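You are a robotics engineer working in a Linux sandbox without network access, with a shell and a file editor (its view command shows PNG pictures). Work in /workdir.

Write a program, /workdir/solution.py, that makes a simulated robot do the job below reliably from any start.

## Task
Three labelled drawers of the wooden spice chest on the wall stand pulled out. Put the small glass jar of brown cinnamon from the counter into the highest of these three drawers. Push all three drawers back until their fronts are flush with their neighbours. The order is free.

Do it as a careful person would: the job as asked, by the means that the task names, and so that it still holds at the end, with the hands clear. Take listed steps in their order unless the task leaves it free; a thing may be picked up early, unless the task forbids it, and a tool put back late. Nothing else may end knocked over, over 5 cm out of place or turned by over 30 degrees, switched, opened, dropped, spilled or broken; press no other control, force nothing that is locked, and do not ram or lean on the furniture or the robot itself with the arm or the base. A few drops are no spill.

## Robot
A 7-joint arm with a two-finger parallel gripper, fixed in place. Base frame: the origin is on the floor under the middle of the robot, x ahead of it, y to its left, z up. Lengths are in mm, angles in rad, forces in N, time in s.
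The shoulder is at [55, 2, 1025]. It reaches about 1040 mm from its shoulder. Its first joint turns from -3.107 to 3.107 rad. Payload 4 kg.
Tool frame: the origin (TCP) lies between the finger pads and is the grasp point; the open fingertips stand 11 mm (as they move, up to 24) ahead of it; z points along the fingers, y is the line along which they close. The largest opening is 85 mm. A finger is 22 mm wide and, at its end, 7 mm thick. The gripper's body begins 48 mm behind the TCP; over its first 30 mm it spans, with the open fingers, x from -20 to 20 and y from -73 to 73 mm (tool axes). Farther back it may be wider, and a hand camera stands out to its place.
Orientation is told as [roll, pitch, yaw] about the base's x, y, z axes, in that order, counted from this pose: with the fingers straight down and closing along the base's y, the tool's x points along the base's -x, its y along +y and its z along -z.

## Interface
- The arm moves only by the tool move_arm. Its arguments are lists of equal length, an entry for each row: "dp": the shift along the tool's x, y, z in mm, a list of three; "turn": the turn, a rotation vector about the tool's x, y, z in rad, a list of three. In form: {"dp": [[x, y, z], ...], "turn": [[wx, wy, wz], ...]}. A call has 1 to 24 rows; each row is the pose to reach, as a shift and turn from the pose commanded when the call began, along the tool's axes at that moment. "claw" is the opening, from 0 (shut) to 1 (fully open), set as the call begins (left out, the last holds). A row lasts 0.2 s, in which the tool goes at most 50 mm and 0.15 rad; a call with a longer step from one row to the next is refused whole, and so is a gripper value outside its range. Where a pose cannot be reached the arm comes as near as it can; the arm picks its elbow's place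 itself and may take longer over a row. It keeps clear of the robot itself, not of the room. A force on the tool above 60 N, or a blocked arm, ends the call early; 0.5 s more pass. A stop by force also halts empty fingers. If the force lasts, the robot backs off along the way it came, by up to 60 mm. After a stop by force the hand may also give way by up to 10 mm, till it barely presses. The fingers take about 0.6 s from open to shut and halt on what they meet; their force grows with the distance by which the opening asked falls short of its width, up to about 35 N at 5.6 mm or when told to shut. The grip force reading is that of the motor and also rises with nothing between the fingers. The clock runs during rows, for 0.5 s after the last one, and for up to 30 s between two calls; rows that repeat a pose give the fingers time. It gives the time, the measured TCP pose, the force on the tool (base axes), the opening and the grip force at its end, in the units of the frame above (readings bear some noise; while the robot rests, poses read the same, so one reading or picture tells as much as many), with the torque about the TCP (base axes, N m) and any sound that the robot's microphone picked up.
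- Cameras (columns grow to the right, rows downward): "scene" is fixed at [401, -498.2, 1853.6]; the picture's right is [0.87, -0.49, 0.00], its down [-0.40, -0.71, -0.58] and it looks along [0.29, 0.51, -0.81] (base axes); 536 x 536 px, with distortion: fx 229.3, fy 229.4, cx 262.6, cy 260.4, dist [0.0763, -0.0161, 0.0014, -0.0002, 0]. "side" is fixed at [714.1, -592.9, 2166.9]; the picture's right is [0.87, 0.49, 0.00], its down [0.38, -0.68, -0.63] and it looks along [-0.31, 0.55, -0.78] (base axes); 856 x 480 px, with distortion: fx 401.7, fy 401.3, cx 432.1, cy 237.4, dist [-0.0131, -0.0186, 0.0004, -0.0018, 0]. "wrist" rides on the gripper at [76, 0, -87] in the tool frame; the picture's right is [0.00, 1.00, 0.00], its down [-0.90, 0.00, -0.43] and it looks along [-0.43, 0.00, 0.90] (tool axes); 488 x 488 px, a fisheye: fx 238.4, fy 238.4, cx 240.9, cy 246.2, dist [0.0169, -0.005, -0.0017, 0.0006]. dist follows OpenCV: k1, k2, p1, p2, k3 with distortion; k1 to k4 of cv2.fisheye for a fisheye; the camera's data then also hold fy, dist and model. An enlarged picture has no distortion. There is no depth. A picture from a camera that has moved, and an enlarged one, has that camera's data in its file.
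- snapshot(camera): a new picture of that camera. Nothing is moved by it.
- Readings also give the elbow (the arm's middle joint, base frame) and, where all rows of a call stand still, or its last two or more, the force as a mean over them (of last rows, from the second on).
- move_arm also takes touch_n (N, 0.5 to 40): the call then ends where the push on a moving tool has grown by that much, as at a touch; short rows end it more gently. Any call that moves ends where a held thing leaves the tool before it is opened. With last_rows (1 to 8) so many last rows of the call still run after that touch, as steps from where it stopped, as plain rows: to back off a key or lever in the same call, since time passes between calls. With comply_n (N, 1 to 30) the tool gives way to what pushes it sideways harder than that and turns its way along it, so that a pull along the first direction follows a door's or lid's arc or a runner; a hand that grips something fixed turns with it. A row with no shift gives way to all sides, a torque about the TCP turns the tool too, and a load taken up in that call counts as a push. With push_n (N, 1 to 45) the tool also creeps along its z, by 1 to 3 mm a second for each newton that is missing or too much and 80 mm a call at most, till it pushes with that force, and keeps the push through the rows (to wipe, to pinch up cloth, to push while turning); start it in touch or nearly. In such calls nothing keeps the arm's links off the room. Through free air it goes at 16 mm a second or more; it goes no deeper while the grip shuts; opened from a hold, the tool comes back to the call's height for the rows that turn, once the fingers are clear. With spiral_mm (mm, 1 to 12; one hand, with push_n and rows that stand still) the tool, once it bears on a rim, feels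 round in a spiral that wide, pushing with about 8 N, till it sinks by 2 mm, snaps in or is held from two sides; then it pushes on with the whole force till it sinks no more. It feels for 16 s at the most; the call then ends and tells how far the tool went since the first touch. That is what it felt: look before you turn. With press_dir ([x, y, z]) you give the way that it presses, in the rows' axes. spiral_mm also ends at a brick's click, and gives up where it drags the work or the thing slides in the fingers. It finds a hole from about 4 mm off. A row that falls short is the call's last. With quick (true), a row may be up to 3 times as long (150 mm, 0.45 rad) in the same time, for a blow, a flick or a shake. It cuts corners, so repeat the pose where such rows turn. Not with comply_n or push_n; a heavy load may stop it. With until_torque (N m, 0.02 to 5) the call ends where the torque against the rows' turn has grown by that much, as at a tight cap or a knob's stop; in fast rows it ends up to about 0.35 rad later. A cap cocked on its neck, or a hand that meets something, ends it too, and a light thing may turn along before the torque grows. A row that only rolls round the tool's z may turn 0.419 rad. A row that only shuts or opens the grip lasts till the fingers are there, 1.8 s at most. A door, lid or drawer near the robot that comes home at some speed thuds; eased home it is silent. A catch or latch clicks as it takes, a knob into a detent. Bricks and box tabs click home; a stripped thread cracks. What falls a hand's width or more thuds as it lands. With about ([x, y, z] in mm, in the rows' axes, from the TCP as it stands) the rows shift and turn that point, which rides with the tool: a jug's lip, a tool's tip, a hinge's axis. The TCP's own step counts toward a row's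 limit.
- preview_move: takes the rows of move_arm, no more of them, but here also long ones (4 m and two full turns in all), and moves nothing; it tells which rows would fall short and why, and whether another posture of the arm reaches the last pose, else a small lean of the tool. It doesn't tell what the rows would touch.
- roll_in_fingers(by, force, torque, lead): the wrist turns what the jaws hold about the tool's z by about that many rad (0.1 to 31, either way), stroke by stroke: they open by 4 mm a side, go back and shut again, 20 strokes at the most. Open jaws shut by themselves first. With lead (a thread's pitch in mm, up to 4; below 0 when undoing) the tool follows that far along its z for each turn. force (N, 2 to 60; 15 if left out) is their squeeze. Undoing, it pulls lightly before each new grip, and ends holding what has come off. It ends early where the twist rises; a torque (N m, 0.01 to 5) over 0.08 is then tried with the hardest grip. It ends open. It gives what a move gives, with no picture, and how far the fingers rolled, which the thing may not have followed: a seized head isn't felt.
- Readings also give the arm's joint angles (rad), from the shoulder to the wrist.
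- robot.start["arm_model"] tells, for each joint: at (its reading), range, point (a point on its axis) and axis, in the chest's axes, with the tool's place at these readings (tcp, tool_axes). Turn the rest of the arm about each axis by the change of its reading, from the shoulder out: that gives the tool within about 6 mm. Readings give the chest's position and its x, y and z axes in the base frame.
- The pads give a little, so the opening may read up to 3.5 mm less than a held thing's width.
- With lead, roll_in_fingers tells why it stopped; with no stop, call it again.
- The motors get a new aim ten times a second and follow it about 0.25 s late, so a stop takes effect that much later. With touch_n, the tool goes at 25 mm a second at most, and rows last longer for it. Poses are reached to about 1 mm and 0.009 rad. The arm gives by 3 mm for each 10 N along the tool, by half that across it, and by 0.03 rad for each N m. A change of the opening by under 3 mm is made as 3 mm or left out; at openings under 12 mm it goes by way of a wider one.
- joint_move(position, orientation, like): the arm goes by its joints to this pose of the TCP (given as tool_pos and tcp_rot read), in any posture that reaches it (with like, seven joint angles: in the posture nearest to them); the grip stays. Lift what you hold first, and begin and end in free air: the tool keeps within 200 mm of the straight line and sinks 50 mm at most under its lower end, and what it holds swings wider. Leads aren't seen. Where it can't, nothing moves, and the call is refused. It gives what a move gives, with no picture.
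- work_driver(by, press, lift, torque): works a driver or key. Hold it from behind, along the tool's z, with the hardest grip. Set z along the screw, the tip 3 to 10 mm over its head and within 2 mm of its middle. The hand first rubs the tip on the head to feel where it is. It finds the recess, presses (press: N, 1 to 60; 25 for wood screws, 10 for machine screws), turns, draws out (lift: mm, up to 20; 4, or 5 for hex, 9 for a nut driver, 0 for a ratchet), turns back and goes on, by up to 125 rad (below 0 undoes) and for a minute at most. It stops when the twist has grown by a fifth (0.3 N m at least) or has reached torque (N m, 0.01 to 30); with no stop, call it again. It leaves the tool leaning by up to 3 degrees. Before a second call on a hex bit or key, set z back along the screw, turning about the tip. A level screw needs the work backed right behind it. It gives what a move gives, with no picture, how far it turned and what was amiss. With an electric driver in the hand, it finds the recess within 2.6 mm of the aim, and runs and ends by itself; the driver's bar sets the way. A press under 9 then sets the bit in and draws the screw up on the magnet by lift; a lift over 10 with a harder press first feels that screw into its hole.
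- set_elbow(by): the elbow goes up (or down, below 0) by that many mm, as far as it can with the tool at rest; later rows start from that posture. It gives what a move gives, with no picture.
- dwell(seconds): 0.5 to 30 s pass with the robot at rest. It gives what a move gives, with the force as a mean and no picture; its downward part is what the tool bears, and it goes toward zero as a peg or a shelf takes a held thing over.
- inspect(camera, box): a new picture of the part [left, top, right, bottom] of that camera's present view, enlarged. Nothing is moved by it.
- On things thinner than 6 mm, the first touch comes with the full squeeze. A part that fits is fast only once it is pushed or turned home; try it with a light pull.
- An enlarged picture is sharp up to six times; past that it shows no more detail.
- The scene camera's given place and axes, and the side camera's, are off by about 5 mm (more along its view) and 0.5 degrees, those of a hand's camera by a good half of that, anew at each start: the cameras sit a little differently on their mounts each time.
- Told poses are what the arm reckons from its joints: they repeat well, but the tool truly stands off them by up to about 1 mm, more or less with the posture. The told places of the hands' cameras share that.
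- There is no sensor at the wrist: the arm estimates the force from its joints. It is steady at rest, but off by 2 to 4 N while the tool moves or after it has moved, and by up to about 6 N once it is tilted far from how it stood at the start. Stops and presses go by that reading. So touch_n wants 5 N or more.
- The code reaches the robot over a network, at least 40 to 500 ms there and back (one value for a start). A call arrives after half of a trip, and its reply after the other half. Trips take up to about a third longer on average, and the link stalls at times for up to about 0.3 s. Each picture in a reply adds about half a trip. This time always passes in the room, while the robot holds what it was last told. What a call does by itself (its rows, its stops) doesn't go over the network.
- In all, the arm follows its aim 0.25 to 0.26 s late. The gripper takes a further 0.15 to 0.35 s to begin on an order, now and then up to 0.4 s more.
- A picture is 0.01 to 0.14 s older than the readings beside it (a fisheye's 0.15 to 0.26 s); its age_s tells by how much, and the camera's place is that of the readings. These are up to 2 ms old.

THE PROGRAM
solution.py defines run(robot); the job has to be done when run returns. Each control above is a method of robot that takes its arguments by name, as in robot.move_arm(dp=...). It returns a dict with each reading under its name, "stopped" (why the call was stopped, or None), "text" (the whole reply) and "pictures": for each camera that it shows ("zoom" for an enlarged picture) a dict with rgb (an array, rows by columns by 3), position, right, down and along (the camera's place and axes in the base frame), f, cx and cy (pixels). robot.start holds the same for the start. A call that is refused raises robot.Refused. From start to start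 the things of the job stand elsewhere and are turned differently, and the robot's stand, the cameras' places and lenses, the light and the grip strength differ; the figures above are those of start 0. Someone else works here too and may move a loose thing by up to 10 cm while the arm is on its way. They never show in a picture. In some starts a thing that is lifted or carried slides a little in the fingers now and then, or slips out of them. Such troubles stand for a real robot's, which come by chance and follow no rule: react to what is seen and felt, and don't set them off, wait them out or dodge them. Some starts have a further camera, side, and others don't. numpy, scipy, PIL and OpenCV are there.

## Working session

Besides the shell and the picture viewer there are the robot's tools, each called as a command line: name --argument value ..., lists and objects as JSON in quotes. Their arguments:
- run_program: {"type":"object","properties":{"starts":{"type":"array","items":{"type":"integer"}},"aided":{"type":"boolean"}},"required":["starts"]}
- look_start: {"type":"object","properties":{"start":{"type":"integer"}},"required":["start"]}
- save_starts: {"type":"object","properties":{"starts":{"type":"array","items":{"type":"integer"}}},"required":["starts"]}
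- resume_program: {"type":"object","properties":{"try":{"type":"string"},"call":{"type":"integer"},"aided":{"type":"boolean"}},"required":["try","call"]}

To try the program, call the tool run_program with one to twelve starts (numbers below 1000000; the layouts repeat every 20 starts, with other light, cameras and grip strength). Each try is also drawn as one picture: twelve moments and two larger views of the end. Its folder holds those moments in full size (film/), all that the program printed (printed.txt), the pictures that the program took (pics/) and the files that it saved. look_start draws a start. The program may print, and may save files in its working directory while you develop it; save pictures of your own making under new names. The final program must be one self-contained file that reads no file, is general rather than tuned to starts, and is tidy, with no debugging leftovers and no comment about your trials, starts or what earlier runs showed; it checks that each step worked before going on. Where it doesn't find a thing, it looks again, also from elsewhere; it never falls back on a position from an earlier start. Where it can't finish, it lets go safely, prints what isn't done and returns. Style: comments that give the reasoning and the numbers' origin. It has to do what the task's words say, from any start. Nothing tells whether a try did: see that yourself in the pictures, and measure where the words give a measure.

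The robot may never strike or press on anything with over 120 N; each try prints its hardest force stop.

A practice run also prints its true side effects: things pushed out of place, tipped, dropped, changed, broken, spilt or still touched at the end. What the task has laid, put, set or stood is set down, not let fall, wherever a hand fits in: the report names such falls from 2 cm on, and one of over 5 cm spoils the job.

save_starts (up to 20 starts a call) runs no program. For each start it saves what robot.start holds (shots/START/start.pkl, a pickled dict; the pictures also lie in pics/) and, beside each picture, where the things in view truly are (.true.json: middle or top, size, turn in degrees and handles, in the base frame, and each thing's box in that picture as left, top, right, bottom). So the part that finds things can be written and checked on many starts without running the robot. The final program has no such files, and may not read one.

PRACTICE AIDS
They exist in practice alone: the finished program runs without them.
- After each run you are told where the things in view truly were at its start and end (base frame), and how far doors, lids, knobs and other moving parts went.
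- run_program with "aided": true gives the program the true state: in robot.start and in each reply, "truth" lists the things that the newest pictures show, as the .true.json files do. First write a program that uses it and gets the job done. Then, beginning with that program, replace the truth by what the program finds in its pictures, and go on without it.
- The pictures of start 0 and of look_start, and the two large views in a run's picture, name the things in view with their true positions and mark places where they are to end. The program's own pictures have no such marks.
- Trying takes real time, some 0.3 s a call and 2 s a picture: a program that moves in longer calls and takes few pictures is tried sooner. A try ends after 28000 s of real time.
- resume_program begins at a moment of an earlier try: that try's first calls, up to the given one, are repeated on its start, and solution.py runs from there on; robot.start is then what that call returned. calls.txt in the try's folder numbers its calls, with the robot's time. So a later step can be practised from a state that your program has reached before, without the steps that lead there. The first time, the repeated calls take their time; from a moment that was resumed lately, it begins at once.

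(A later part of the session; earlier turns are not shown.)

```bash
cd /workdir && ls && ls dev runs && cmp solution.py dev/good3.py; wc -l dev/main.py; sed -n 1,420p dev/main.py
```

```text
dev
pics
runs
shots
solution.py
start0
dev:
a.png
arm.py
b.png
c.png
col.py
d.png
dbg.png
f1.txt
f2.txt
f3.txt
fake.py
fake2.py
fake3.py
fake3.txt
fault.py
good1.py
good2.py
good3.py
k1.py
lying1.png
lying2.png
lying3.png
m1.py
m2.py
m3.py
m4.py
m5.py
main.py
obs.pkl
p_aided.py
p_motion.py
rec.pkl
s7.png
sc.png
scenes0.png
scenes1.png
scenes2.png
scenes3.png
show_lying.py
slides.py
summ.py
summ2.py
t1.py
t_ba.py
t_blob.py
t_c5.py
t_coarse.py
t_coarse2.py
t_coarse3.py
t_coarse4.py
t_coarse5.py
t_dims.py
t_fallen.py
t_fallen2.py
t_knob.py
t_knob2.py
t_lid.py
t_off.py
t_path.py
t_r0.py
t_r1.py
t_r2.py
util.py
v1.py
wrap.py

runs:
002_start0
003_start0
005_start0
006_start0
007_start0
007_start1
007_start11
008_start13
008_start17
008_start2
008_start24
008_start26
008_start29
008_start3
008_start5
008_start7
008_start8
009_start17
010_start0
010_start1
010_start7
011_start0
011_start11
011_start2
011_start29
011_start3
011_start4
011_start5
011_start8
012_start10
012_start12
012_start13
012_start14
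012_start15
012_start16
012_start17
012_start18
012_start19
012_start4
012_start6
012_start9
017_start20
017_start21
017_start22
017_start23
017_start25
017_start27
017_start28
017_start30
017_start31
017_start32
017_start33
017_start34
018_start200
018_start201
018_start202
018_start203
018_start204
018_start205
018_start206
018_start207
018_start208
018_start209
019_start210
019_start211
019_start212
019_start213
019_start214
019_start215
019_start216
019_start217
019_start218
019_start219
019_start324
019_start332
020_start40
020_start41
020_start42
020_start47
020_start53
020_start54
021_start41
021_start42
021_start44
021_start46
021_start47
021_start49
021_start53
021_start58
1173 dev/main.py
"""Put the cinnamon jar into the highest open drawer and push the three open drawers shut.

The fixed cameras place the chest roughly. The wrist camera then measures it by its knobs,
which also tells which drawers stand out and how that camera sits on its mount. The two lower
drawers are shut first, to make room for the arm. The jar is then taken from the counter and
stood in the highest drawer, which is shut last. Lengths are in mm, angles in rad, forces in N.
"""
import copy
from itertools import product

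import cv2
import numpy as np
from scipy.optimize import least_squares
from scipy.spatial.transform import Rotation as Rot

UP = np.array([0.0, 0.0, 1.0])
DEG = np.pi / 180

# The furniture, as measured in calibrated pictures. Chest axes: the origin is the middle of the
# top left knob when its drawer is shut; x goes into the wall, y to the left, z up.
COLUMN, ROW = 150.0, 108.0
DRAWERS = list(product(range(4), range(3)))  # (column, row), counted from the top left
KNOB_HEIGHT, KNOB_RADIUS, KNOB_FACE = 1296.0, 13.0, -5.0
CASE_LOW, CASE_HIGH = np.array([19.0, -526, -266]), np.array([193.0, 77, 73])
CASE_MIDDLE = np.array([0, -1.5 * COLUMN, -ROW])
TRAVEL = 125.0  # a drawer's whole stroke
FRONT_OUTER, FRONT_INNER, FRONT_TOP, FRONT_BOTTOM = 21.0, 33.0, 60.0, -42.0
SIDE_OUTER, SIDE_INNER, SIDE_TOP, DRAWER_FLOOR = 70.0, 61.0, 42.0, -33.0
COUNTER_HEIGHT, COUNTER_EDGE = 867.0, -600.0  # it runs along x, to the right of the chest
CLUTTER = 150.0  # what stands on the counter is lower than this, but for the mixer by the wall
MIXER = [(-200, -1500, -1300), (200, -645, -96)]

# The jar, measured likewise and by the fingers.
JAR_HEIGHT, JAR_RADIUS, LID_RADIUS = 84.0, 25.0, 21.1
LID_HEIGHT = COUNTER_HEIGHT + JAR_HEIGHT
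FALLEN_HEIGHT = COUNTER_HEIGHT + JAR_RADIUS  # of its axis when it lies on its side

# The arm cannot point straight down at the height of the top drawer, and a flatter hand would
# meet the drawer's front, so the jar is held at 45 degrees. The grip is just deep enough for
# the pads to bear on the glass under the lid, which keeps the hand high in the drawer.
GRIP_TILT, GRIP_DEPTH = 45 * DEG, 18.0
JAR_AXIS = np.array([np.sin(GRIP_TILT), 0, -np.cos(GRIP_TILT)])  # in tool axes
HANG = JAR_HEIGHT - GRIP_DEPTH  # from the TCP down to the jar's foot
OPEN = 76.0  # 13 mm a side round the jar, and no wider, for the sake of its neighbours
EMPTY = 30.0  # an opening under this is narrower than any part of the jar
FLUSH = 3.0  # about twice the error with which a knob's depth is measured

# The robot, from its description and its pictures. Links: (from joint, to joint, share of the
# way, radius). Gripper and camera: (x, y, z, radius) in tool axes. Boxes: mast, head, stand.
REACH = 1040.0
CAMERA = np.array([76.0, 0, -87])
FINGERS_DOWN = np.diag([-1.0, 1.0, -1.0])
LINK_BALLS = ([(1, 3, t, 60) for t in np.linspace(0.35, 1, 7)]
              + [(3, 5, t, 58) for t in np.linspace(0.14, 1, 7)]
              + [(5, 6, t, 46) for t in (0.25, 0.5, 0.75, 1)])
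BODY_BALLS = [(0, 0, -160, 41), (0, 0, -128, 41), (0, 22, -92, 24), (0, -22, -92, 24),
              (0, 0, -65, 23), (81, 0, -102, 24), (55, 0, -118, 16), (-44, 0, -100, 20),
              (-44, 0, -114, 20), (58, 30, -155, 27), (58, 0, -155, 27), (58, -30, -155, 27)]
OWN_BOXES = [[(-80, 140, 700), (-25, 198, 1520)], [(-95, 60, 1495), (56, 270, 1610)],
             [(-80, -150, 0), (160, 200, 900)]]


class Trouble(Exception):
    """A step could not be done; the text says why."""


class Slipped(Exception):
    """The jar has left the fingers before they were opened."""


# ---------------------------------------------------------------- geometry

def unit(v):
    return v / np.linalg.norm(v, axis=-1, keepdims=True)


def ramp(value, none, full):
    return np.clip((value - none) / (full - none), 0, 1)


def circle(n):
    angle = np.arange(n) * 2 * np.pi / n
    return np.c_[np.cos(angle), np.sin(angle)]


def grid(*values):
    """All combinations of the values, with the coordinates along the last axis."""
    return np.stack(np.meshgrid(*values, indexing='ij'), -1).astype(float)


def level(heading):
    return np.array([np.cos(heading), np.sin(heading), 0.0])


def turn_z(angle):
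    return Rot.from_rotvec(UP * angle).as_matrix()


def to_base(pose, points):
    """Points in chest axes, for a chest at pose (x, y, z, heading)."""
    return pose[:3] + points @ turn_z(pose[3]).T


def aim(heading, tilt):
    """Tool axes: fingers `tilt` off straight down toward `heading`, closing level, camera on top."""
    z = level(heading) * np.sin(tilt) - UP * np.cos(tilt)
    y = level(heading - np.pi / 2)
    return np.stack([np.cross(y, z), y, z], 1)


def between(a, b, step_mm, step_rad):
    """Poses along the straight way from pose a (left out) to pose b."""
    turn = Rot.from_matrix(a[1].T @ b[1]).as_rotvec()
    n = int(max(np.linalg.norm(b[0] - a[0]) / step_mm, np.linalg.norm(turn) / step_rad)) + 1
    return [(a[0] + (b[0] - a[0]) * k / n, a[1] @ Rot.from_rotvec(turn * k / n).as_matrix())
            for k in range(1, n + 1)]


def box_distance(points, boxes):
    """Signed distance from each point to the nearest of the boxes [low corner, high corner]."""
    best = np.full(points.shape[:-1], np.inf)
    x, y, z = np.moveaxis(points, -1, 0).astype(np.float32, order='C')
    for low, high in np.asarray(boxes, np.float32):
        d = [np.maximum(low[k] - v, v - high[k]) for k, v in enumerate((x, y, z))]
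        outside = np.sqrt(sum(np.maximum(v, 0) ** 2 for v in d))
        inside = np.minimum(np.maximum(np.maximum(d[0], d[1]), d[2]), 0)
        best = np.minimum(best, outside + inside)
    return best


def hand_balls(opening, tips=True, jar=False):
    """Balls that cover the hand; without the tips where those are meant to touch."""
    finger = [(opening / 2 + 10, -32, 18), (opening / 4 + 36, -54, 20), (opening / 8 + 46, -76, 21)]
    if tips:
        finger += [(opening / 2 + 5, 12, 14), (opening / 2 + 7, -8, 14)]
    balls = BODY_BALLS + [(0, side * y, z, r) for side in (1, -1) for y, z, r in finger]
    if jar:
        balls += [(*(-JAR_AXIS * down), JAR_RADIUS + 4) for down in (0, HANG - 40, HANG - 14)]
    return np.array(balls, float)


# ---------------------------------------------------------------- moving

class Arm:
    """Kinematics from robot.start["arm_model"]; the methods work on many postures at once."""

    def __init__(self, start):
        model = start['arm_model']
        self.at = np.array(model['at'])
        self.range = np.array(model['range'])
        self.point = np.array(model['point']) + start['chest position']
        self.axis = unit(np.array(model['axis']))
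        self.tcp = np.array(model['tcp']) + start['chest position']
        self.tool = Rot.from_matrix(np.array(model['tool_axes']).T).as_matrix()
        self.shoulder = np.array([*self.point[0, :2], self.point[1, 2]])
        self.upper, self.fore, self.hand = (
            np.linalg.norm(a - b) for a, b in
            [self.point[[1, 3]], self.point[[3, 5]], (self.point[5], self.tcp)])

    def forward(self, q):
        """Joint points, joint axes, TCP and tool axes."""
        q = np.atleast_2d(q) - self.at
        R, shift = np.tile(np.eye(3), (len(q), 1, 1)), np.zeros((len(q), 3))
        points, axes = [], []
        for point, axis, angle in zip(self.point, self.axis, q.T[:, :, None, None]):
            points.append(R @ point + shift)
            axes.append(R @ axis)
            K = np.cross(np.eye(3), axis)
            R = R @ (np.eye(3) + np.sin(angle) * K + (1 - np.cos(angle)) * (K @ K))
            shift = points[-1] - R @ point
        return np.stack(points, 1), np.stack(axes, 1), R @ self.tcp + shift, R @ self.tool

    def follow(self, q, pos, R):
        """The least change of the joints that reaches a pose, which is how move_arm goes."""
        q = np.array(q, float)
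        for _ in range(6):
            points, axes, tcp, tool = self.forward(q)
            miss = np.c_[(pos - tcp) / self.hand,
                         Rot.from_matrix(R @ tool.transpose(0, 2, 1)).as_rotvec()]
            reached = np.abs(miss).max(1) < 1e-3
            if reached.all():
                break
            J = np.concatenate([np.cross(axes, tcp[:, None] - points) / self.hand, axes], 2)
            step = (J @ np.linalg.solve(J.transpose(0, 2, 1) @ J + 1e-4 * np.eye(6),
                                        miss[..., None]))[..., 0]
            q += step / np.maximum(1, np.abs(step).max(1, keepdims=True) / 0.4)
        return q, reached

    def postures(self, pos, R):
        """First guesses for a pose: the elbow all round its circle, shoulder and wrist both ways."""
        to_wrist = pos - R[:, 2] * self.hand - self.shoulder
        span = np.linalg.norm(to_wrist)
        along = (self.upper ** 2 - self.fore ** 2 + span ** 2) / (2 * span)
        if abs(along) >= self.upper:
            return np.zeros((0, 7))
        n = to_wrist / span
        side = unit(np.cross(UP, n) + 1e-6)
        upper = along * n + np.sqrt(self.upper ** 2 - along ** 2) * (
            circle(24) @ [np.cross(n, side), side])
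        found = []
        for flip in (1, -1):
            q1 = np.arctan2(flip * upper[:, 1], flip * upper[:, 0])
            q2 = flip * np.arccos(upper[:, 2] / self.upper)
            turned = Rot.from_euler('ZY', np.c_[q1, q2])
            fore = unit(turned.inv().apply(to_wrist - upper))
            q3, q4 = -np.arctan2(fore[:, 1], fore[:, 0]), np.arccos(fore[:, 2])
            turned = turned * Rot.from_euler('ZY', np.c_[-q3, q4])
            M = turned.inv().as_matrix() @ R @ np.diag([-1.0, -1.0, 1.0])
            for bend in (1, -1):
                q5 = -np.arctan2(bend * M[:, 1, 2], bend * M[:, 0, 2])
                q6 = bend * np.arccos(np.clip(M[:, 2, 2], -1, 1))
                q7 = -np.arctan2(bend * M[:, 2, 1], -bend * M[:, 2, 0])
                found.append(np.c_[q1, q2, q3, q4, q5, q6, q7])
        q = np.concatenate(found)
        return q[self.slack(q) > 0.05]

    def slack(self, q):
        """How far the nearest joint is from its end."""
        return np.minimum(q - self.range[:, 0], self.range[:, 1] - q).min(-1)

    def balls(self, q, hand):
        """Centres and radii of balls that cover the links and, after them, the hand."""
        points, _, tcp, tool = self.forward(q)
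        centres = [points[:, a] * (1 - t) + points[:, b] * t for a, b, t, _ in LINK_BALLS]
        in_hand = tcp[:, None] + hand[:, :3] @ tool.transpose(0, 2, 1)
        return (np.concatenate([np.stack(centres, 1), in_hand], 1),
                np.r_[[ball[3] for ball in LINK_BALLS], hand[:, 3]])

    def gaps(self, q, hand, room, own=0):
        """Where the balls are, and how far each is from the room and (plus `own`) from the robot."""
        centres, radii = self.balls(q, hand)
        return centres, np.minimum(room(centres), box_distance(centres, OWN_BOXES) + own) - radii


class Mover:
    """Plans and makes the moves, since the robot does not keep clear of the room by itself.

    A `room` is a function that gives the distance of points to the furniture.
    """

    def __init__(self, robot):
        self.robot, self.arm = robot, Arm(robot.start)
        self.random = np.random.default_rng(0)
        self.holding = False
        self.note(robot.start)

    def note(self, reply):
        self.q = np.array(reply['joint angles'])
        self.pos = np.array(reply['tool_pos'])
        self.axes = Rot.from_euler('xyz', reply['tcp_rot']).as_matrix() @ FINGERS_DOWN
        self.opening = reply['grip_width']
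        self.stopped = reply['stopped']
        if self.holding and self.opening < EMPTY:
            self.holding = False
            raise Slipped

    def hand(self):
        return hand_balls(self.opening, jar=self.holding)

    def gap(self, room):
        return self.arm.gaps(self.q, self.hand(), room)[1].min()

    def lean(self, q):
        """0 in postures that keep a held jar upright, 1 where it would lie level."""
        return 1 - (self.arm.forward(q)[3] @ JAR_AXIS)[:, 2] if self.holding else np.zeros(len(q))

    def rate(self, options, hand, room, least, from_here=False):
        """Rate ways to do a piece of work. Options are (cost, poses), all with as many poses.

        Each is followed through from every first posture. Those that keep `least` clear come
        back as (cost, posture, poses); room and joint travel to spare lower the cost.
        """
        seeds = [self.q[None] if from_here else self.arm.postures(*poses[0]) for _, poses in options]
        which = np.repeat(np.arange(len(options)), [len(s) for s in seeds])
        q, first = np.concatenate(seeds), None
        gap = link_gap = slack = np.full(len(q), np.inf)
        for k in range(len(options[0][1])):
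            if not len(q):
                return []
            pos, R = (np.array([poses[k][part] for _, poses in options])[which] for part in (0, 1))
            q, reached = self.arm.follow(q, pos, R)
            first = q if first is None else first
            gaps = self.arm.gaps(q, hand, room)[1]
            gap = np.minimum(gap, gaps.min(1))
            link_gap = np.minimum(link_gap, gaps[:, :len(LINK_BALLS)].min(1))
            slack = np.minimum(slack, self.arm.slack(q))
            keep = reached & (gap > least) & (slack > 0.1)
            q, first, which, gap, link_gap, slack = (
                v[keep] for v in (q, first, which, gap, link_gap, slack))
        spare = (0.6 * np.sqrt(np.clip(gap + 3, 0, 35)) + np.minimum(link_gap, 50) / 25
                 + 4 * np.minimum(slack, 0.5))
        return [(options[i][0] - gain, posture, options[i][1])
                for i, gain, posture in zip(which, spare, first)]

    def route(self, goal, room):
        """A short, clear way in joint space: two via postures, improved by random search."""
        hand = self.hand()
        own = 15  # the robot guards its own body, and its elbow has to pass close under its head
        end_centres, end_gaps = self.arm.gaps(np.array([self.q, goal]), hand, room, own)
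        length = np.linalg.norm(goal - self.q)

        def judge(vias, samples):
            ends = [np.tile(q, (len(vias), 1, 1)) for q in (self.q, goal)]
            knots = np.concatenate([ends[0], vias, ends[1]], 1)
            q = np.linspace(knots[:, :-1], knots[:, 1:], samples, axis=2).reshape(-1, 7)
            centres, gaps = self.arm.gaps(q, hand, room, own)
            # 18 mm are asked for; less near an end of the way that is itself tighter.
            away = np.linalg.norm(centres[:, None] - end_centres, axis=-1)
            wanted = np.minimum((end_gaps - 3 + 0.1 * away).min(1), 18)
            short = np.maximum(wanted - gaps, 0).reshape(len(vias), -1).max(1)
            tight = (ramp(gaps.min(1), 35, 0) ** 2).reshape(len(vias), -1).mean(1)
            cost = (np.linalg.norm(np.diff(knots, axis=1), axis=2).sum(1)
                    + 0.5 * short + 3 * (short > 0) + 8 * tight
                    + 20 * self.lean(q).reshape(len(vias), -1).max(1))
            return cost, short

        few = 4 + int(np.abs(goal - self.q).max() / 0.25)
        best = np.linspace(self.q, goal, 4)[None, 1:3]
        (cost,), (short,) = judge(best, 5 * few)
        if short == 0 and cost < length + 1.5:
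            return [goal]
        for spread in (0.6, 0.4, 0.3, 0.2, 0.15, 0.1, 0.05) * 4:
            noise = self.random.normal(0, spread, (60, 3, 7)) * (self.random.random((60, 1, 7)) < 0.6)
            vias = np.clip(best + noise[:, :1] + 0.5 * noise[:, 1:],
                           self.arm.range[:, 0] + 0.1, self.arm.range[:, 1] - 0.1)
            # Coarse samples could skip a corner, so they only shortlist for fine ones.
            vias = vias[np.argsort(judge(vias, few)[0])[:4]]
            costs, shorts = judge(vias, 5 * few)
            k = np.argmin(costs)
            if costs[k] < cost:
                best, cost, short = vias[k:k + 1], costs[k], shorts[k]
        return [*best[0], goal] if short == 0 else None

    def travel(self, way, room):
        """Follow a route; False where the arm's posture leaves it, so that it is planned anew."""
        for knot in way:
            # Short steps keep joint_move, which picks its own way, close to the planned one.
            for q in np.linspace(self.q, knot, int(np.abs(knot - self.q).max() / 0.7) + 2)[1:]:
                poses = list(zip(*self.arm.forward(np.linspace(self.q, q, 9)[1:])[2:]))
                pos, R = poses[-1]
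                try:
                    self.note(self.robot.joint_move(
                        position=pos.tolist(), like=q.tolist(),
                        orientation=Rot.from_matrix(R @ FINGERS_DOWN).as_euler('xyz').tolist()))
                except self.robot.Refused:
                    least = min(self.gap(room) - 3, 10)
                    if not self.rate([(0, poses)], self.hand(), room, least, from_here=True):
                        return False
                    self.line(poses, 40)
                if self.stopped:
                    self.rest()
                    raise Trouble('the arm was stopped on a way that should have been free')
                if np.abs(self.q - q).max() > 0.2:
                    return False
        return True

    def go_to_best(self, options, room, least, work_hand=None, work_room=None):
        """Go through `room` to the first pose of the best option within reach; give its poses."""
        rated = self.rate(options, self.hand() if work_hand is None else work_hand,
                          work_room or room, least)
        if not rated:
            return None
        # Postures that are near, with little in the direct way to them, go first.
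        costs, goals, works = zip(*rated)
        direct = np.linspace(self.q, goals, 14)
        gaps = np.array([self.arm.gaps(q, self.hand(), room)[1].min(1) for q in direct])
        costs += (np.linalg.norm(direct[-1] - self.q, axis=1) * (0.4 + 0.6 * ramp(gaps, 0, -40).mean(0))
                  + 5 * np.max([self.lean(q) for q in direct], 0))
        tried = []
        for i in np.argsort(costs):
            q, poses = goals[i], works[i]
            if gaps[-1, i] < least or any(np.abs(q - other).max() < 0.45 for other in tried):
                continue
            for _ in range(3):
                way = self.route(q, room)
                if not way:
                    break
                if self.travel(way, room):
                    return poses
            tried.append(q)
            if len(tried) == 15:
                break
        return None

    def line(self, poses, step=20, **how):
        """Straight moves through the poses, `step` mm a row; False if stopped on the way."""
        rows, last = [], (self.pos, self.axes)
        for pose in poses:
            rows += between(last, pose, step, max(step / 300, 0.02))
            last = pose
        for k in range(0, len(rows), 24):
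            part = rows[k:k + 24]
            self.note(self.robot.move_arm(
                dp=[(self.axes.T @ (pos - self.pos)).tolist() for pos, _ in part],
                turn=[Rot.from_matrix(self.axes.T @ R).as_rotvec().tolist() for _, R in part], **how))
            if self.stopped:
                return False
        return True

    def shift(self, by, step=20, **how):
        return self.line([(self.pos + by, self.axes)], step, **how)

    def rest(self):
        self.note(self.robot.dwell(seconds=0.5))

    def grip(self, opening):
        self.holding = False
        self.note(self.robot.move_arm(dp=[[0, 0, 0]], turn=[[0, 0, 0]], claw=opening / 85))


# ---------------------------------------------------------------- seeing

class View:
    """A picture with its camera. Colours are logarithms, so that exposure drops out of ratios."""

    def __init__(self, picture):
        self.camera = picture
        self.position = np.array(picture['position'])
        self.axes = np.array([picture['right'], picture['down'], picture['along']])
        smooth = cv2.GaussianBlur(picture['rgb'].astype(np.float32), (0, 0), 0.7)
```

```bash
cd /workdir && sed -n 420,800p dev/main.py
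```

```text
        smooth = cv2.GaussianBlur(picture['rgb'].astype(np.float32), (0, 0), 0.7)
        self.colours = np.moveaxis(np.log(smooth + 6), -1, 0)

    def mounted(self, error):
        """The same picture from a camera that is shifted (mm) and turned (degrees) on its mount."""
        view = copy.copy(self)
        view.position = self.position + error[:3] @ self.axes
        view.axes = Rot.from_rotvec(error[3:] * DEG).as_matrix().T @ self.axes
        return view

    def project(self, points):
        """Pixels of points; those that the lens does not see land far outside the picture."""
        camera = self.camera
        x, y, z = np.moveaxis((points - self.position) @ self.axes.T, -1, 0)
        side, k = np.hypot(x, y) + 1e-9, camera.get('dist', np.zeros(5))
        angle = np.arctan2(side, z)
        if camera.get('model') == 'fisheye':
            widest, out = 1.03, angle * np.polyval([*k[::-1], 1], angle ** 2)
        else:  # the tangential terms come to less than a pixel
            widest, slope = 1.15, np.tan(np.minimum(angle, 1.15))
            out = slope * np.polyval([k[4], k[1], k[0], 1], slope ** 2)
        out = np.where(angle < widest, out, 10) / side
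        return np.stack([camera['cx'] + camera['f'] * out * x,
                         camera['cy'] + camera.get('fy', camera['f']) * out * y], -1)

    def sample(self, image, points, outside=np.nan):
        pixels = self.project(points).astype(np.float32)
        return cv2.remap(image, pixels.reshape(-1, *pixels.shape[-2:]), None, cv2.INTER_LINEAR,
                         borderValue=outside).reshape(points.shape[:-1])

    def wood(self):
        """+1 on the chest's dark brown, -1 elsewhere.

        Against the picture's median, which is wall and floor, the wood is darker by 0.3 to 0.9,
        with red over green and green over blue by about 0.25. The rug is redder than that and
        the cupboards are more orange. Closing fills in the knobs and labels.
        """
        r, g, b = self.colours - np.median(self.colours, (1, 2), keepdims=True)
        share = (ramp(g, -0.1, -0.37) * ramp(r - g, 0.02, 0.12)
                 * ramp(r - g, 0.62, 0.48) * ramp(g - b, 0.65, 0.48))
        kernel = cv2.getStructuringElement(cv2.MORPH_ELLIPSE, (7, 7))
        return 2 * cv2.morphologyEx(share, cv2.MORPH_CLOSE, kernel) - 1

    def gold(self):
        """About 0.5 on the lid, 0.2 on bare pine, 0.1 on the counter, less on red and brown."""
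        r, g, b = self.colours
        return g - b - 0.7 * np.maximum(r - g, 0)


def trace_disc(image, centre, radius):
    """Fit a circle to a bright disc's edge: x, y, radius, and the misfit as a share of it."""
    ways = circle(32)
    for _ in range(2):
        steps = radius * np.linspace(0.55, 1.45, 37)
        spokes = (centre + ways[:, None] * steps[:, None]).astype(np.float32)
        along = cv2.remap(image, spokes, None, cv2.INTER_LINEAR)
        fall = np.nan_to_num(along[:, :-4] - along[:, 4:])
        steepest = fall.max(1)
        weight = np.maximum(fall - 0.6 * steepest[:, None], 0) + 1e-9
        edge = ways * (weight @ steps[2:-2] / weight.sum(1))[:, None]
        trust = ramp(steepest, 0, abs(np.median(steepest)) + 1e-9)
        x, y, radius = least_squares(
            lambda v: trust * (np.linalg.norm(edge - v[:2], axis=1) - v[2]), [0, 0, radius],
            loss='cauchy', f_scale=0.05 * radius).x
        centre, radius = centre + [x, y], max(radius, 1)
    misfit = np.abs(np.linalg.norm(edge - [x, y], axis=1) - radius)
    return *centre, radius, np.quantile(misfit, 0.65) / radius


def find_discs(image, radii, contrast):
    """Round patches that are brighter than most of their rim, the strongest first."""
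    scores = []
    for radius in radii:
        inner, outer = (
            np.sort([np.roll(image, shift, (0, 1)) for shift in np.rint(circle(16) * r).astype(int)], 0)
            for r in (0.65 * radius, 1.3 * radius + 1))
        scores.append(np.nan_to_num(np.minimum(inner[1], image) - outer[8:13].mean(0)))
    score, size = np.max(scores, 0), radii[np.argmax(scores, 0)]
    y, x = np.nonzero((score > contrast) & (score == cv2.dilate(score, np.ones((11, 11)))))
    discs = np.reshape([trace_disc(image, np.array([x[i], y[i]]), size[y[i], x[i]])
                        for i in np.argsort(-score[y, x])], (-1, 4))
    return discs[discs[:, 3] < 0.12]  # the end of a label misses a circle by more


def find_lid(view, near, axis, reach, sizes):
    """The lid as a gold disc on the plane through `near` across `axis`, or None.

    Gives its centre on that plane and its size there against the true one, which is
    under 1 where it lies beyond the plane.
    """
    cell = LID_RADIUS / 14
    across = unit(np.cross(axis, view.axes[0]))
    plane = np.array([across, np.cross(axis, across)])
    steps = np.arange(-reach, reach, cell)
    flat = view.sample(view.gold(), near + grid(steps, steps) @ plane)
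    for x, y, radius, _ in find_discs(flat, 14 * np.geomspace(*sizes, 5), 0.16):
        if sizes[0] < radius / 14 < sizes[1]:
            return near + (np.array([y, x]) * cell - reach) @ plane, radius / 14
    return None


def find_gold(view, points, valid):
    """Those of a level 4 mm grid of points where a patch of gold shows, the strongest first.

    From afar the lid may mirror the window and lose its round shape, but some gold is left.
    """
    flat = np.where(valid, view.sample(view.gold(), points), np.nan)
    if np.isnan(flat).all():
        return []
    gold = cv2.GaussianBlur(np.nan_to_num(flat - np.nanmedian(flat)), (0, 0), 1.5)
    peak = (gold > 0.2) & (gold == cv2.dilate(gold, np.ones((21, 21))))
    return points[peak][np.argsort(-gold[peak])]


def find_fallen(view, points, valid):
    """The jar on its side within a level 2 mm grid of points: its foot and its lid, or None.

    The label may face any way, but a brown band at the foot and a gold one at the lid always
    show from above. Each stands out from the counter by about 0.25.
    """
    maps = []
    for image in (view.colours[0] - view.colours[1], view.gold()):
        flat = view.sample(image, points)
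        maps.append(np.nan_to_num(np.clip(flat - np.nanmedian(flat[valid]), 0, 0.4)))
    patch, best, found = grid(*[np.arange(-60, 61, 2)] * 2), 0.11, None
    for heading in np.arange(0, 360, 3) * DEG:
        along, across = np.moveaxis(patch @ turn_z(heading)[:2, :2], -1, 0)
        contrasts = []
        for flat, middle in zip(maps, (-33, 37)):  # each band is 12 by 41 mm
            outside = np.maximum(abs(along - middle) - 6, abs(across) - 20.5)
            band = ramp(outside, 1, -1)
            rim = ramp(outside, 11, 9) * (along * np.sign(middle) > abs(middle) - 6) * (1 - band)
            contrasts.append(cv2.filter2D(flat, -1, band / band.sum() - rim / rim.sum()))
        score = valid / np.mean(1 / np.maximum(contrasts, 1e-3), 0)  # high only if both bands show
        if score.max() > best:
            best, centre = score.max(), points.reshape(-1, 3)[score.argmax()]
            found = centre + np.outer([-0.5, 0.5], level(heading) * JAR_HEIGHT)
    find_fallen.best = best
    return found


def find_chest(views, centres, radii):
    """A rough pose of the chest from its outline in fixed cameras, or None.

    The balls (centres, radii) cover the arm, which hides what is behind it.
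    """
    maps = [view.wood() for view in views]
    for view, wood in zip(views, maps):
        for centre, radius in zip(centres, radii):
            size = view.camera['f'] * radius / max((centre - view.position) @ view.axes[2], 100)
            cv2.circle(wood, view.project(centre).astype(int).tolist(), int(size) + 1, 0, -1)

    # In the floor plan, the chest is a rectangle over which there is wood at each of its heights.
    steps = np.arange(-1200, 1201, 10)
    heights = KNOB_HEIGHT + np.linspace(CASE_LOW[2] + 12, CASE_HIGH[2] - 8, 8)
    points = np.moveaxis(grid(steps, steps, heights), 2, 0)
    plan = np.mean([view.sample(wood, points, 0) for view, wood in zip(views, maps)], (0, 1))
    plan[np.hypot(steps[:, None], steps) > REACH + 100] = -1  # the table's wood is much the same
    patch, best = grid(*[np.arange(-340, 341, 10)] * 2), (-1, None, None)
    for heading in np.arange(0, 180, 3) * DEG:
        inside = (np.abs(patch @ turn_z(heading)[:2, :2]) < (CASE_HIGH - CASE_LOW)[:2] / 2).all(-1)
        cover = cv2.filter2D(plan, -1, inside / inside.sum(), borderType=cv2.BORDER_CONSTANT)
        if cover.max() > best[0]:
            best = cover.max(), steps[list(np.unravel_index(cover.argmax(), cover.shape))], heading
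    cover, middle, heading = best
    if cover < 0.3:
        return None
    if level(heading)[:2] @ middle < 0:  # the drawers face the robot
        heading -= np.pi

    # Then shift and turn the case till its outline holds the most wood and the least else.
    centre = (CASE_LOW + CASE_HIGH) * [0.5, 0.5, 0]
    corners = np.linspace(CASE_LOW, CASE_HIGH, 3)
    corners = grid(corners[::2, 0], corners[:, 1], corners[::2, 2]).reshape(-1, 3) - centre

    def held(pose):
        total = 0
        for view, wood in zip(views, maps):
            outline = cv2.convexHull((view.project(to_base(pose, corners)) * 8).astype(np.int32))
            inside = cv2.fillConvexPoly(np.zeros(wood.shape, np.uint8), outline, 1, shift=3)
            mm_a_pixel = np.linalg.norm([*middle, KNOB_HEIGHT] - view.position) / view.camera['f']
            total += wood[inside > 0].sum() * mm_a_pixel ** 2
        return total

    pose = np.array([*middle, KNOB_HEIGHT, heading])
    nudges = grid([0, -1, 1], [0, -1, 1], [0], [0, -1 / 400, 1 / 400]).reshape(-1, 4)
    for size in np.repeat([16, 8, 4, 2], 8):
        pose = max(pose + size * nudges, key=held)
    return np.r_[to_base(pose, -centre), pose[3]]


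def knob(drawer, out):
    """A drawer's knob in chest axes, for one or many distances `out`."""
    return np.stack(np.broadcast_arrays(-out, -COLUMN * drawer[0], -ROW * drawer[1]), -1)


def match(view, discs, knobs, play):
    """How well (0 to 1) the best disc fits each knob, given `play` in knob radii; and which."""
    size = (KNOB_RADIUS * view.camera['f'] / np.linalg.norm(knobs - view.position, axis=-1))[..., None]
    off = np.linalg.norm(view.project(knobs)[..., None, :] - discs[:, :2], axis=-1) / size
    cost = (off / play) ** 2 + (np.log(discs[:, 2] / size) / 0.12) ** 2 + (discs[:, 3] / 0.1) ** 2
    return np.exp(-cost.min(-1) / 2), cost.argmin(-1)


class Chest:
    """Where the chest hangs and how far its drawers are out, fitted to all looks at it so far."""

    def __init__(self, pose):
        self.pose = pose
        self.mount = np.zeros(6)  # the wrist camera's mounting error
        self.surveyed = False  # once it is, only the drawers in `out` are taken to move
        self.out = {}
        self.looks = []
        self.since = dict.fromkeys(DRAWERS, 0)  # the first look since a drawer was last touched
        self.seen = dict.fromkeys(DRAWERS, 0)  # how many of those show its knob

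    @property
    def inward(self):
        return level(self.pose[3])

    def place(self, points):
        return to_base(self.pose, np.asarray(points))

    def local(self, points):
        return (points - self.pose[:3]) @ turn_z(self.pose[3])

    def touched(self, drawer):
        self.since[drawer], self.seen[drawer] = len(self.looks), 0

    def add_look(self, view):
        # White stands out from wood in blue, the more so against red; 4.5 to 22 px are knobs
        # from 700 to 140 mm away. The fingers fill the rows under 300.
        r, _, b = view.colours[:, :300]
        discs = find_discs(1.6 * b - r, np.geomspace(4.5, 22, 9), 0.3)
        if len(discs) and (self.looks or self.lock_on(view, discs)):
            self.looks.append((view, discs))
            for play in (0.7, 0.35):
                self.adjust(self.pair_up(play))

    def lock_on(self, view, discs):
        """Bring the rough pose onto the grid of knobs; less than half a column off, it is unique."""
        shut = np.array([knob(drawer, 0) for drawer in DRAWERS])
        shifts = grid(np.arange(-60, 61, 5), np.arange(-65, 66, 5), [0]).reshape(-1, 1, 3)
        best = 3.5  # of the nine shut knobs, this many must fit at least
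        found = None
        for turn in np.arange(-10, 11, 2) * DEG:
            knobs = self.place((shut - CASE_MIDDLE) @ turn_z(turn).T + CASE_MIDDLE + shifts)
            fit = match(view, discs, knobs, 0.7)[0].sum(1)
            if fit.max() > best:
                best, found = fit.max(), np.r_[knobs[fit.argmax(), 0], self.pose[3] + turn]
        if found is not None:
            self.pose = found
        return found is not None

    def pair_up(self, play):
        """Slide each knob along its runner to where the looks show it: (look, drawer, pixel)."""
        pairs = []
        for drawer in DRAWERS:
            looks = range(self.since[drawer], len(self.looks))
            free = drawer in self.out or not self.surveyed
            outs = np.arange(0, TRAVEL + 10, 2) if free else np.zeros(1)
            fits = [match(self.looks[i][0].mounted(self.mount), self.looks[i][1],
                          self.place(knob(drawer, outs)), play) for i in looks]
            total = sum(fit for fit, _ in fits)
            k = np.argmax(total)
            if not self.surveyed and (outs[k] < 15 or total[k] < total[0] + 0.3):
                self.out.pop(drawer, None)
                k = 0
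            elif free and total[k] > 0.2:
                self.out[drawer] = outs[k]
            found = [(i, drawer, self.looks[i][1][which[k], :2])
                     for i, (fit, which) in zip(looks, fits) if fit[k] > 0.2]
            self.seen[drawer] = len(found)
            pairs += found
        return pairs

    def adjust(self, pairs):
        """Fit the pose, the camera's mount and the drawers together.

        Knobs are found to half a pixel. The mount is held to its stated play of some 4 mm and
        0.3 degrees, and the height to 2 mm.
        """
        loose = [drawer for drawer in self.out if self.seen[drawer]]
        by_look = {}
        for i, drawer, pixel in pairs:
            by_look.setdefault(i, []).append((drawer, pixel))

        def misses(v):
            out = dict(zip(loose, v[10:]))
            parts = [v[4:7] / 4, v[7:10] / 0.3, (v[2:3] - KNOB_HEIGHT) / 2]
            for i, found in by_look.items():
                knobs = to_base(v, np.array([knob(drawer, out.get(drawer, 0)) for drawer, _ in found]))
                pixels = self.looks[i][0].mounted(v[4:10]).project(knobs)
                parts.append((pixels - [pixel for _, pixel in found]).ravel() / 0.5)
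            return np.concatenate(parts)

        v = least_squares(misses, np.r_[self.pose, self.mount, [self.out[d] for d in loose]],
                          loss='soft_l1', x_scale='jac').x
        self.pose, self.mount = v[:4], v[4:10]
        self.out.update(zip(loose, v[10:]))

    def room(self, without=None, hollow=None, clutter=CLUTTER):
        """The room as boxes: `without` a drawer that is pushed, `hollow` one that is reached into."""
        # Before the survey any drawer may be right out, and the pose may be 20 mm off.
        doubt = 0 if self.surveyed else 20
        low, high = CASE_LOW - 6 - doubt, CASE_HIGH + 4 + doubt
        face = KNOB_FACE if self.surveyed else KNOB_FACE - TRAVEL - doubt
        wall = [(CASE_HIGH[0] - 40, -2000, -2000), (900, 2000, 2000)]  # with its picture and door frame
        boxes = [wall, MIXER, [(FRONT_OUTER if hollow else face, *low[1:]), high]]
        for drawer, out in self.out.items():
            if drawer == without or not self.surveyed:
                continue
            parts = [[(KNOB_FACE, -SIDE_OUTER, FRONT_BOTTOM), (170, SIDE_OUTER, FRONT_TOP)]]
            if drawer == hollow:
                parts = [[(FRONT_OUTER, -SIDE_OUTER, FRONT_BOTTOM), (FRONT_INNER, SIDE_OUTER, FRONT_TOP)],
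                         [(KNOB_FACE, -SIDE_OUTER, FRONT_BOTTOM), (FRONT_OUTER, SIDE_OUTER, KNOB_RADIUS)],
                         [(FRONT_OUTER, SIDE_INNER, FRONT_BOTTOM), (170, SIDE_OUTER, SIDE_TOP)],
                         [(FRONT_OUTER, -SIDE_OUTER, FRONT_BOTTOM), (170, -SIDE_INNER, SIDE_TOP)]]
            boxes += list(knob(drawer, out) + parts)
        return lambda points: np.minimum(box_distance(self.local(points), boxes),
                                         points[..., 2] - COUNTER_HEIGHT - clutter)


# ---------------------------------------------------------------- the job

class Job:
    def __init__(self, robot):
        self.robot, self.move = robot, Mover(robot)
        self.chest = None
        self.jar_place = None  # the lid's middle where the jar was last seen on the counter
        self.blocked = []  # tool axes with which the fingers met something beside the jar
        self.lid_at_grip = None  # how far over the TCP the lid was seen as the fingers shut
        self.to_do = ['shut the two lower drawers', 'put the jar into the highest drawer',
                      'shut that drawer']

    def work(self):
        self.locate_chest()
        top, *lower = self.survey()
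        for drawer in reversed(lower):
            self.shut(drawer)
        self.to_do.pop(0)
        self.bring_jar(top)
        self.to_do.pop(0)
        self.shut(top)
        self.to_do = ['check that the fronts are flush']
        self.check_fronts()

    def picture(self):
        return View(self.robot.snapshot(camera='wrist')['pictures']['wrist'])

    def true_view(self):
        return self.picture().mounted(self.chest.mount)

    def bearing(self, point):
        return np.arctan2(*(point - self.move.arm.shoulder)[1::-1])

    def go_to_look(self, target, heading, yaw, tilts, distances, not_from=()):
        """Get the target straight ahead of the camera, over the fingers.

        The pose is near `yaw` off the heading and near the first tilt and distance, and away from
        the camera places `not_from`.
        """
        options = []
        for off, tilt, distance in product(np.arange(-45, 46, 15), tilts, distances):
            R = aim(heading + off * DEG, tilt * DEG)
            eye = target - R[:, 2] * distance
            if all(np.linalg.norm(eye - place) > 130 for place in not_from):
                cost = (2 * abs(off - yaw) + abs(tilt - tilts[0])) * DEG + abs(distance - distances[0]) / 150
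                options.append((cost, [(eye - R @ CAMERA, R)]))
        return bool(options and self.move.go_to_best(options, self.chest.room(), 20))

    def look_at_chest(self, yaw, not_from=()):
        """From about 380 mm all the knobs fit into the part of the picture that the fingers leave."""
        chest = self.chest
        if not self.go_to_look(chest.place(CASE_MIDDLE - [30, 0, 0]), chest.pose[3], yaw,
                               (76, 86, 64, 50), (380, 320, 440, 500), not_from):
            raise Trouble('found no way to look at the chest')
        view = self.picture()
        chest.add_look(view)
        return view.position
```

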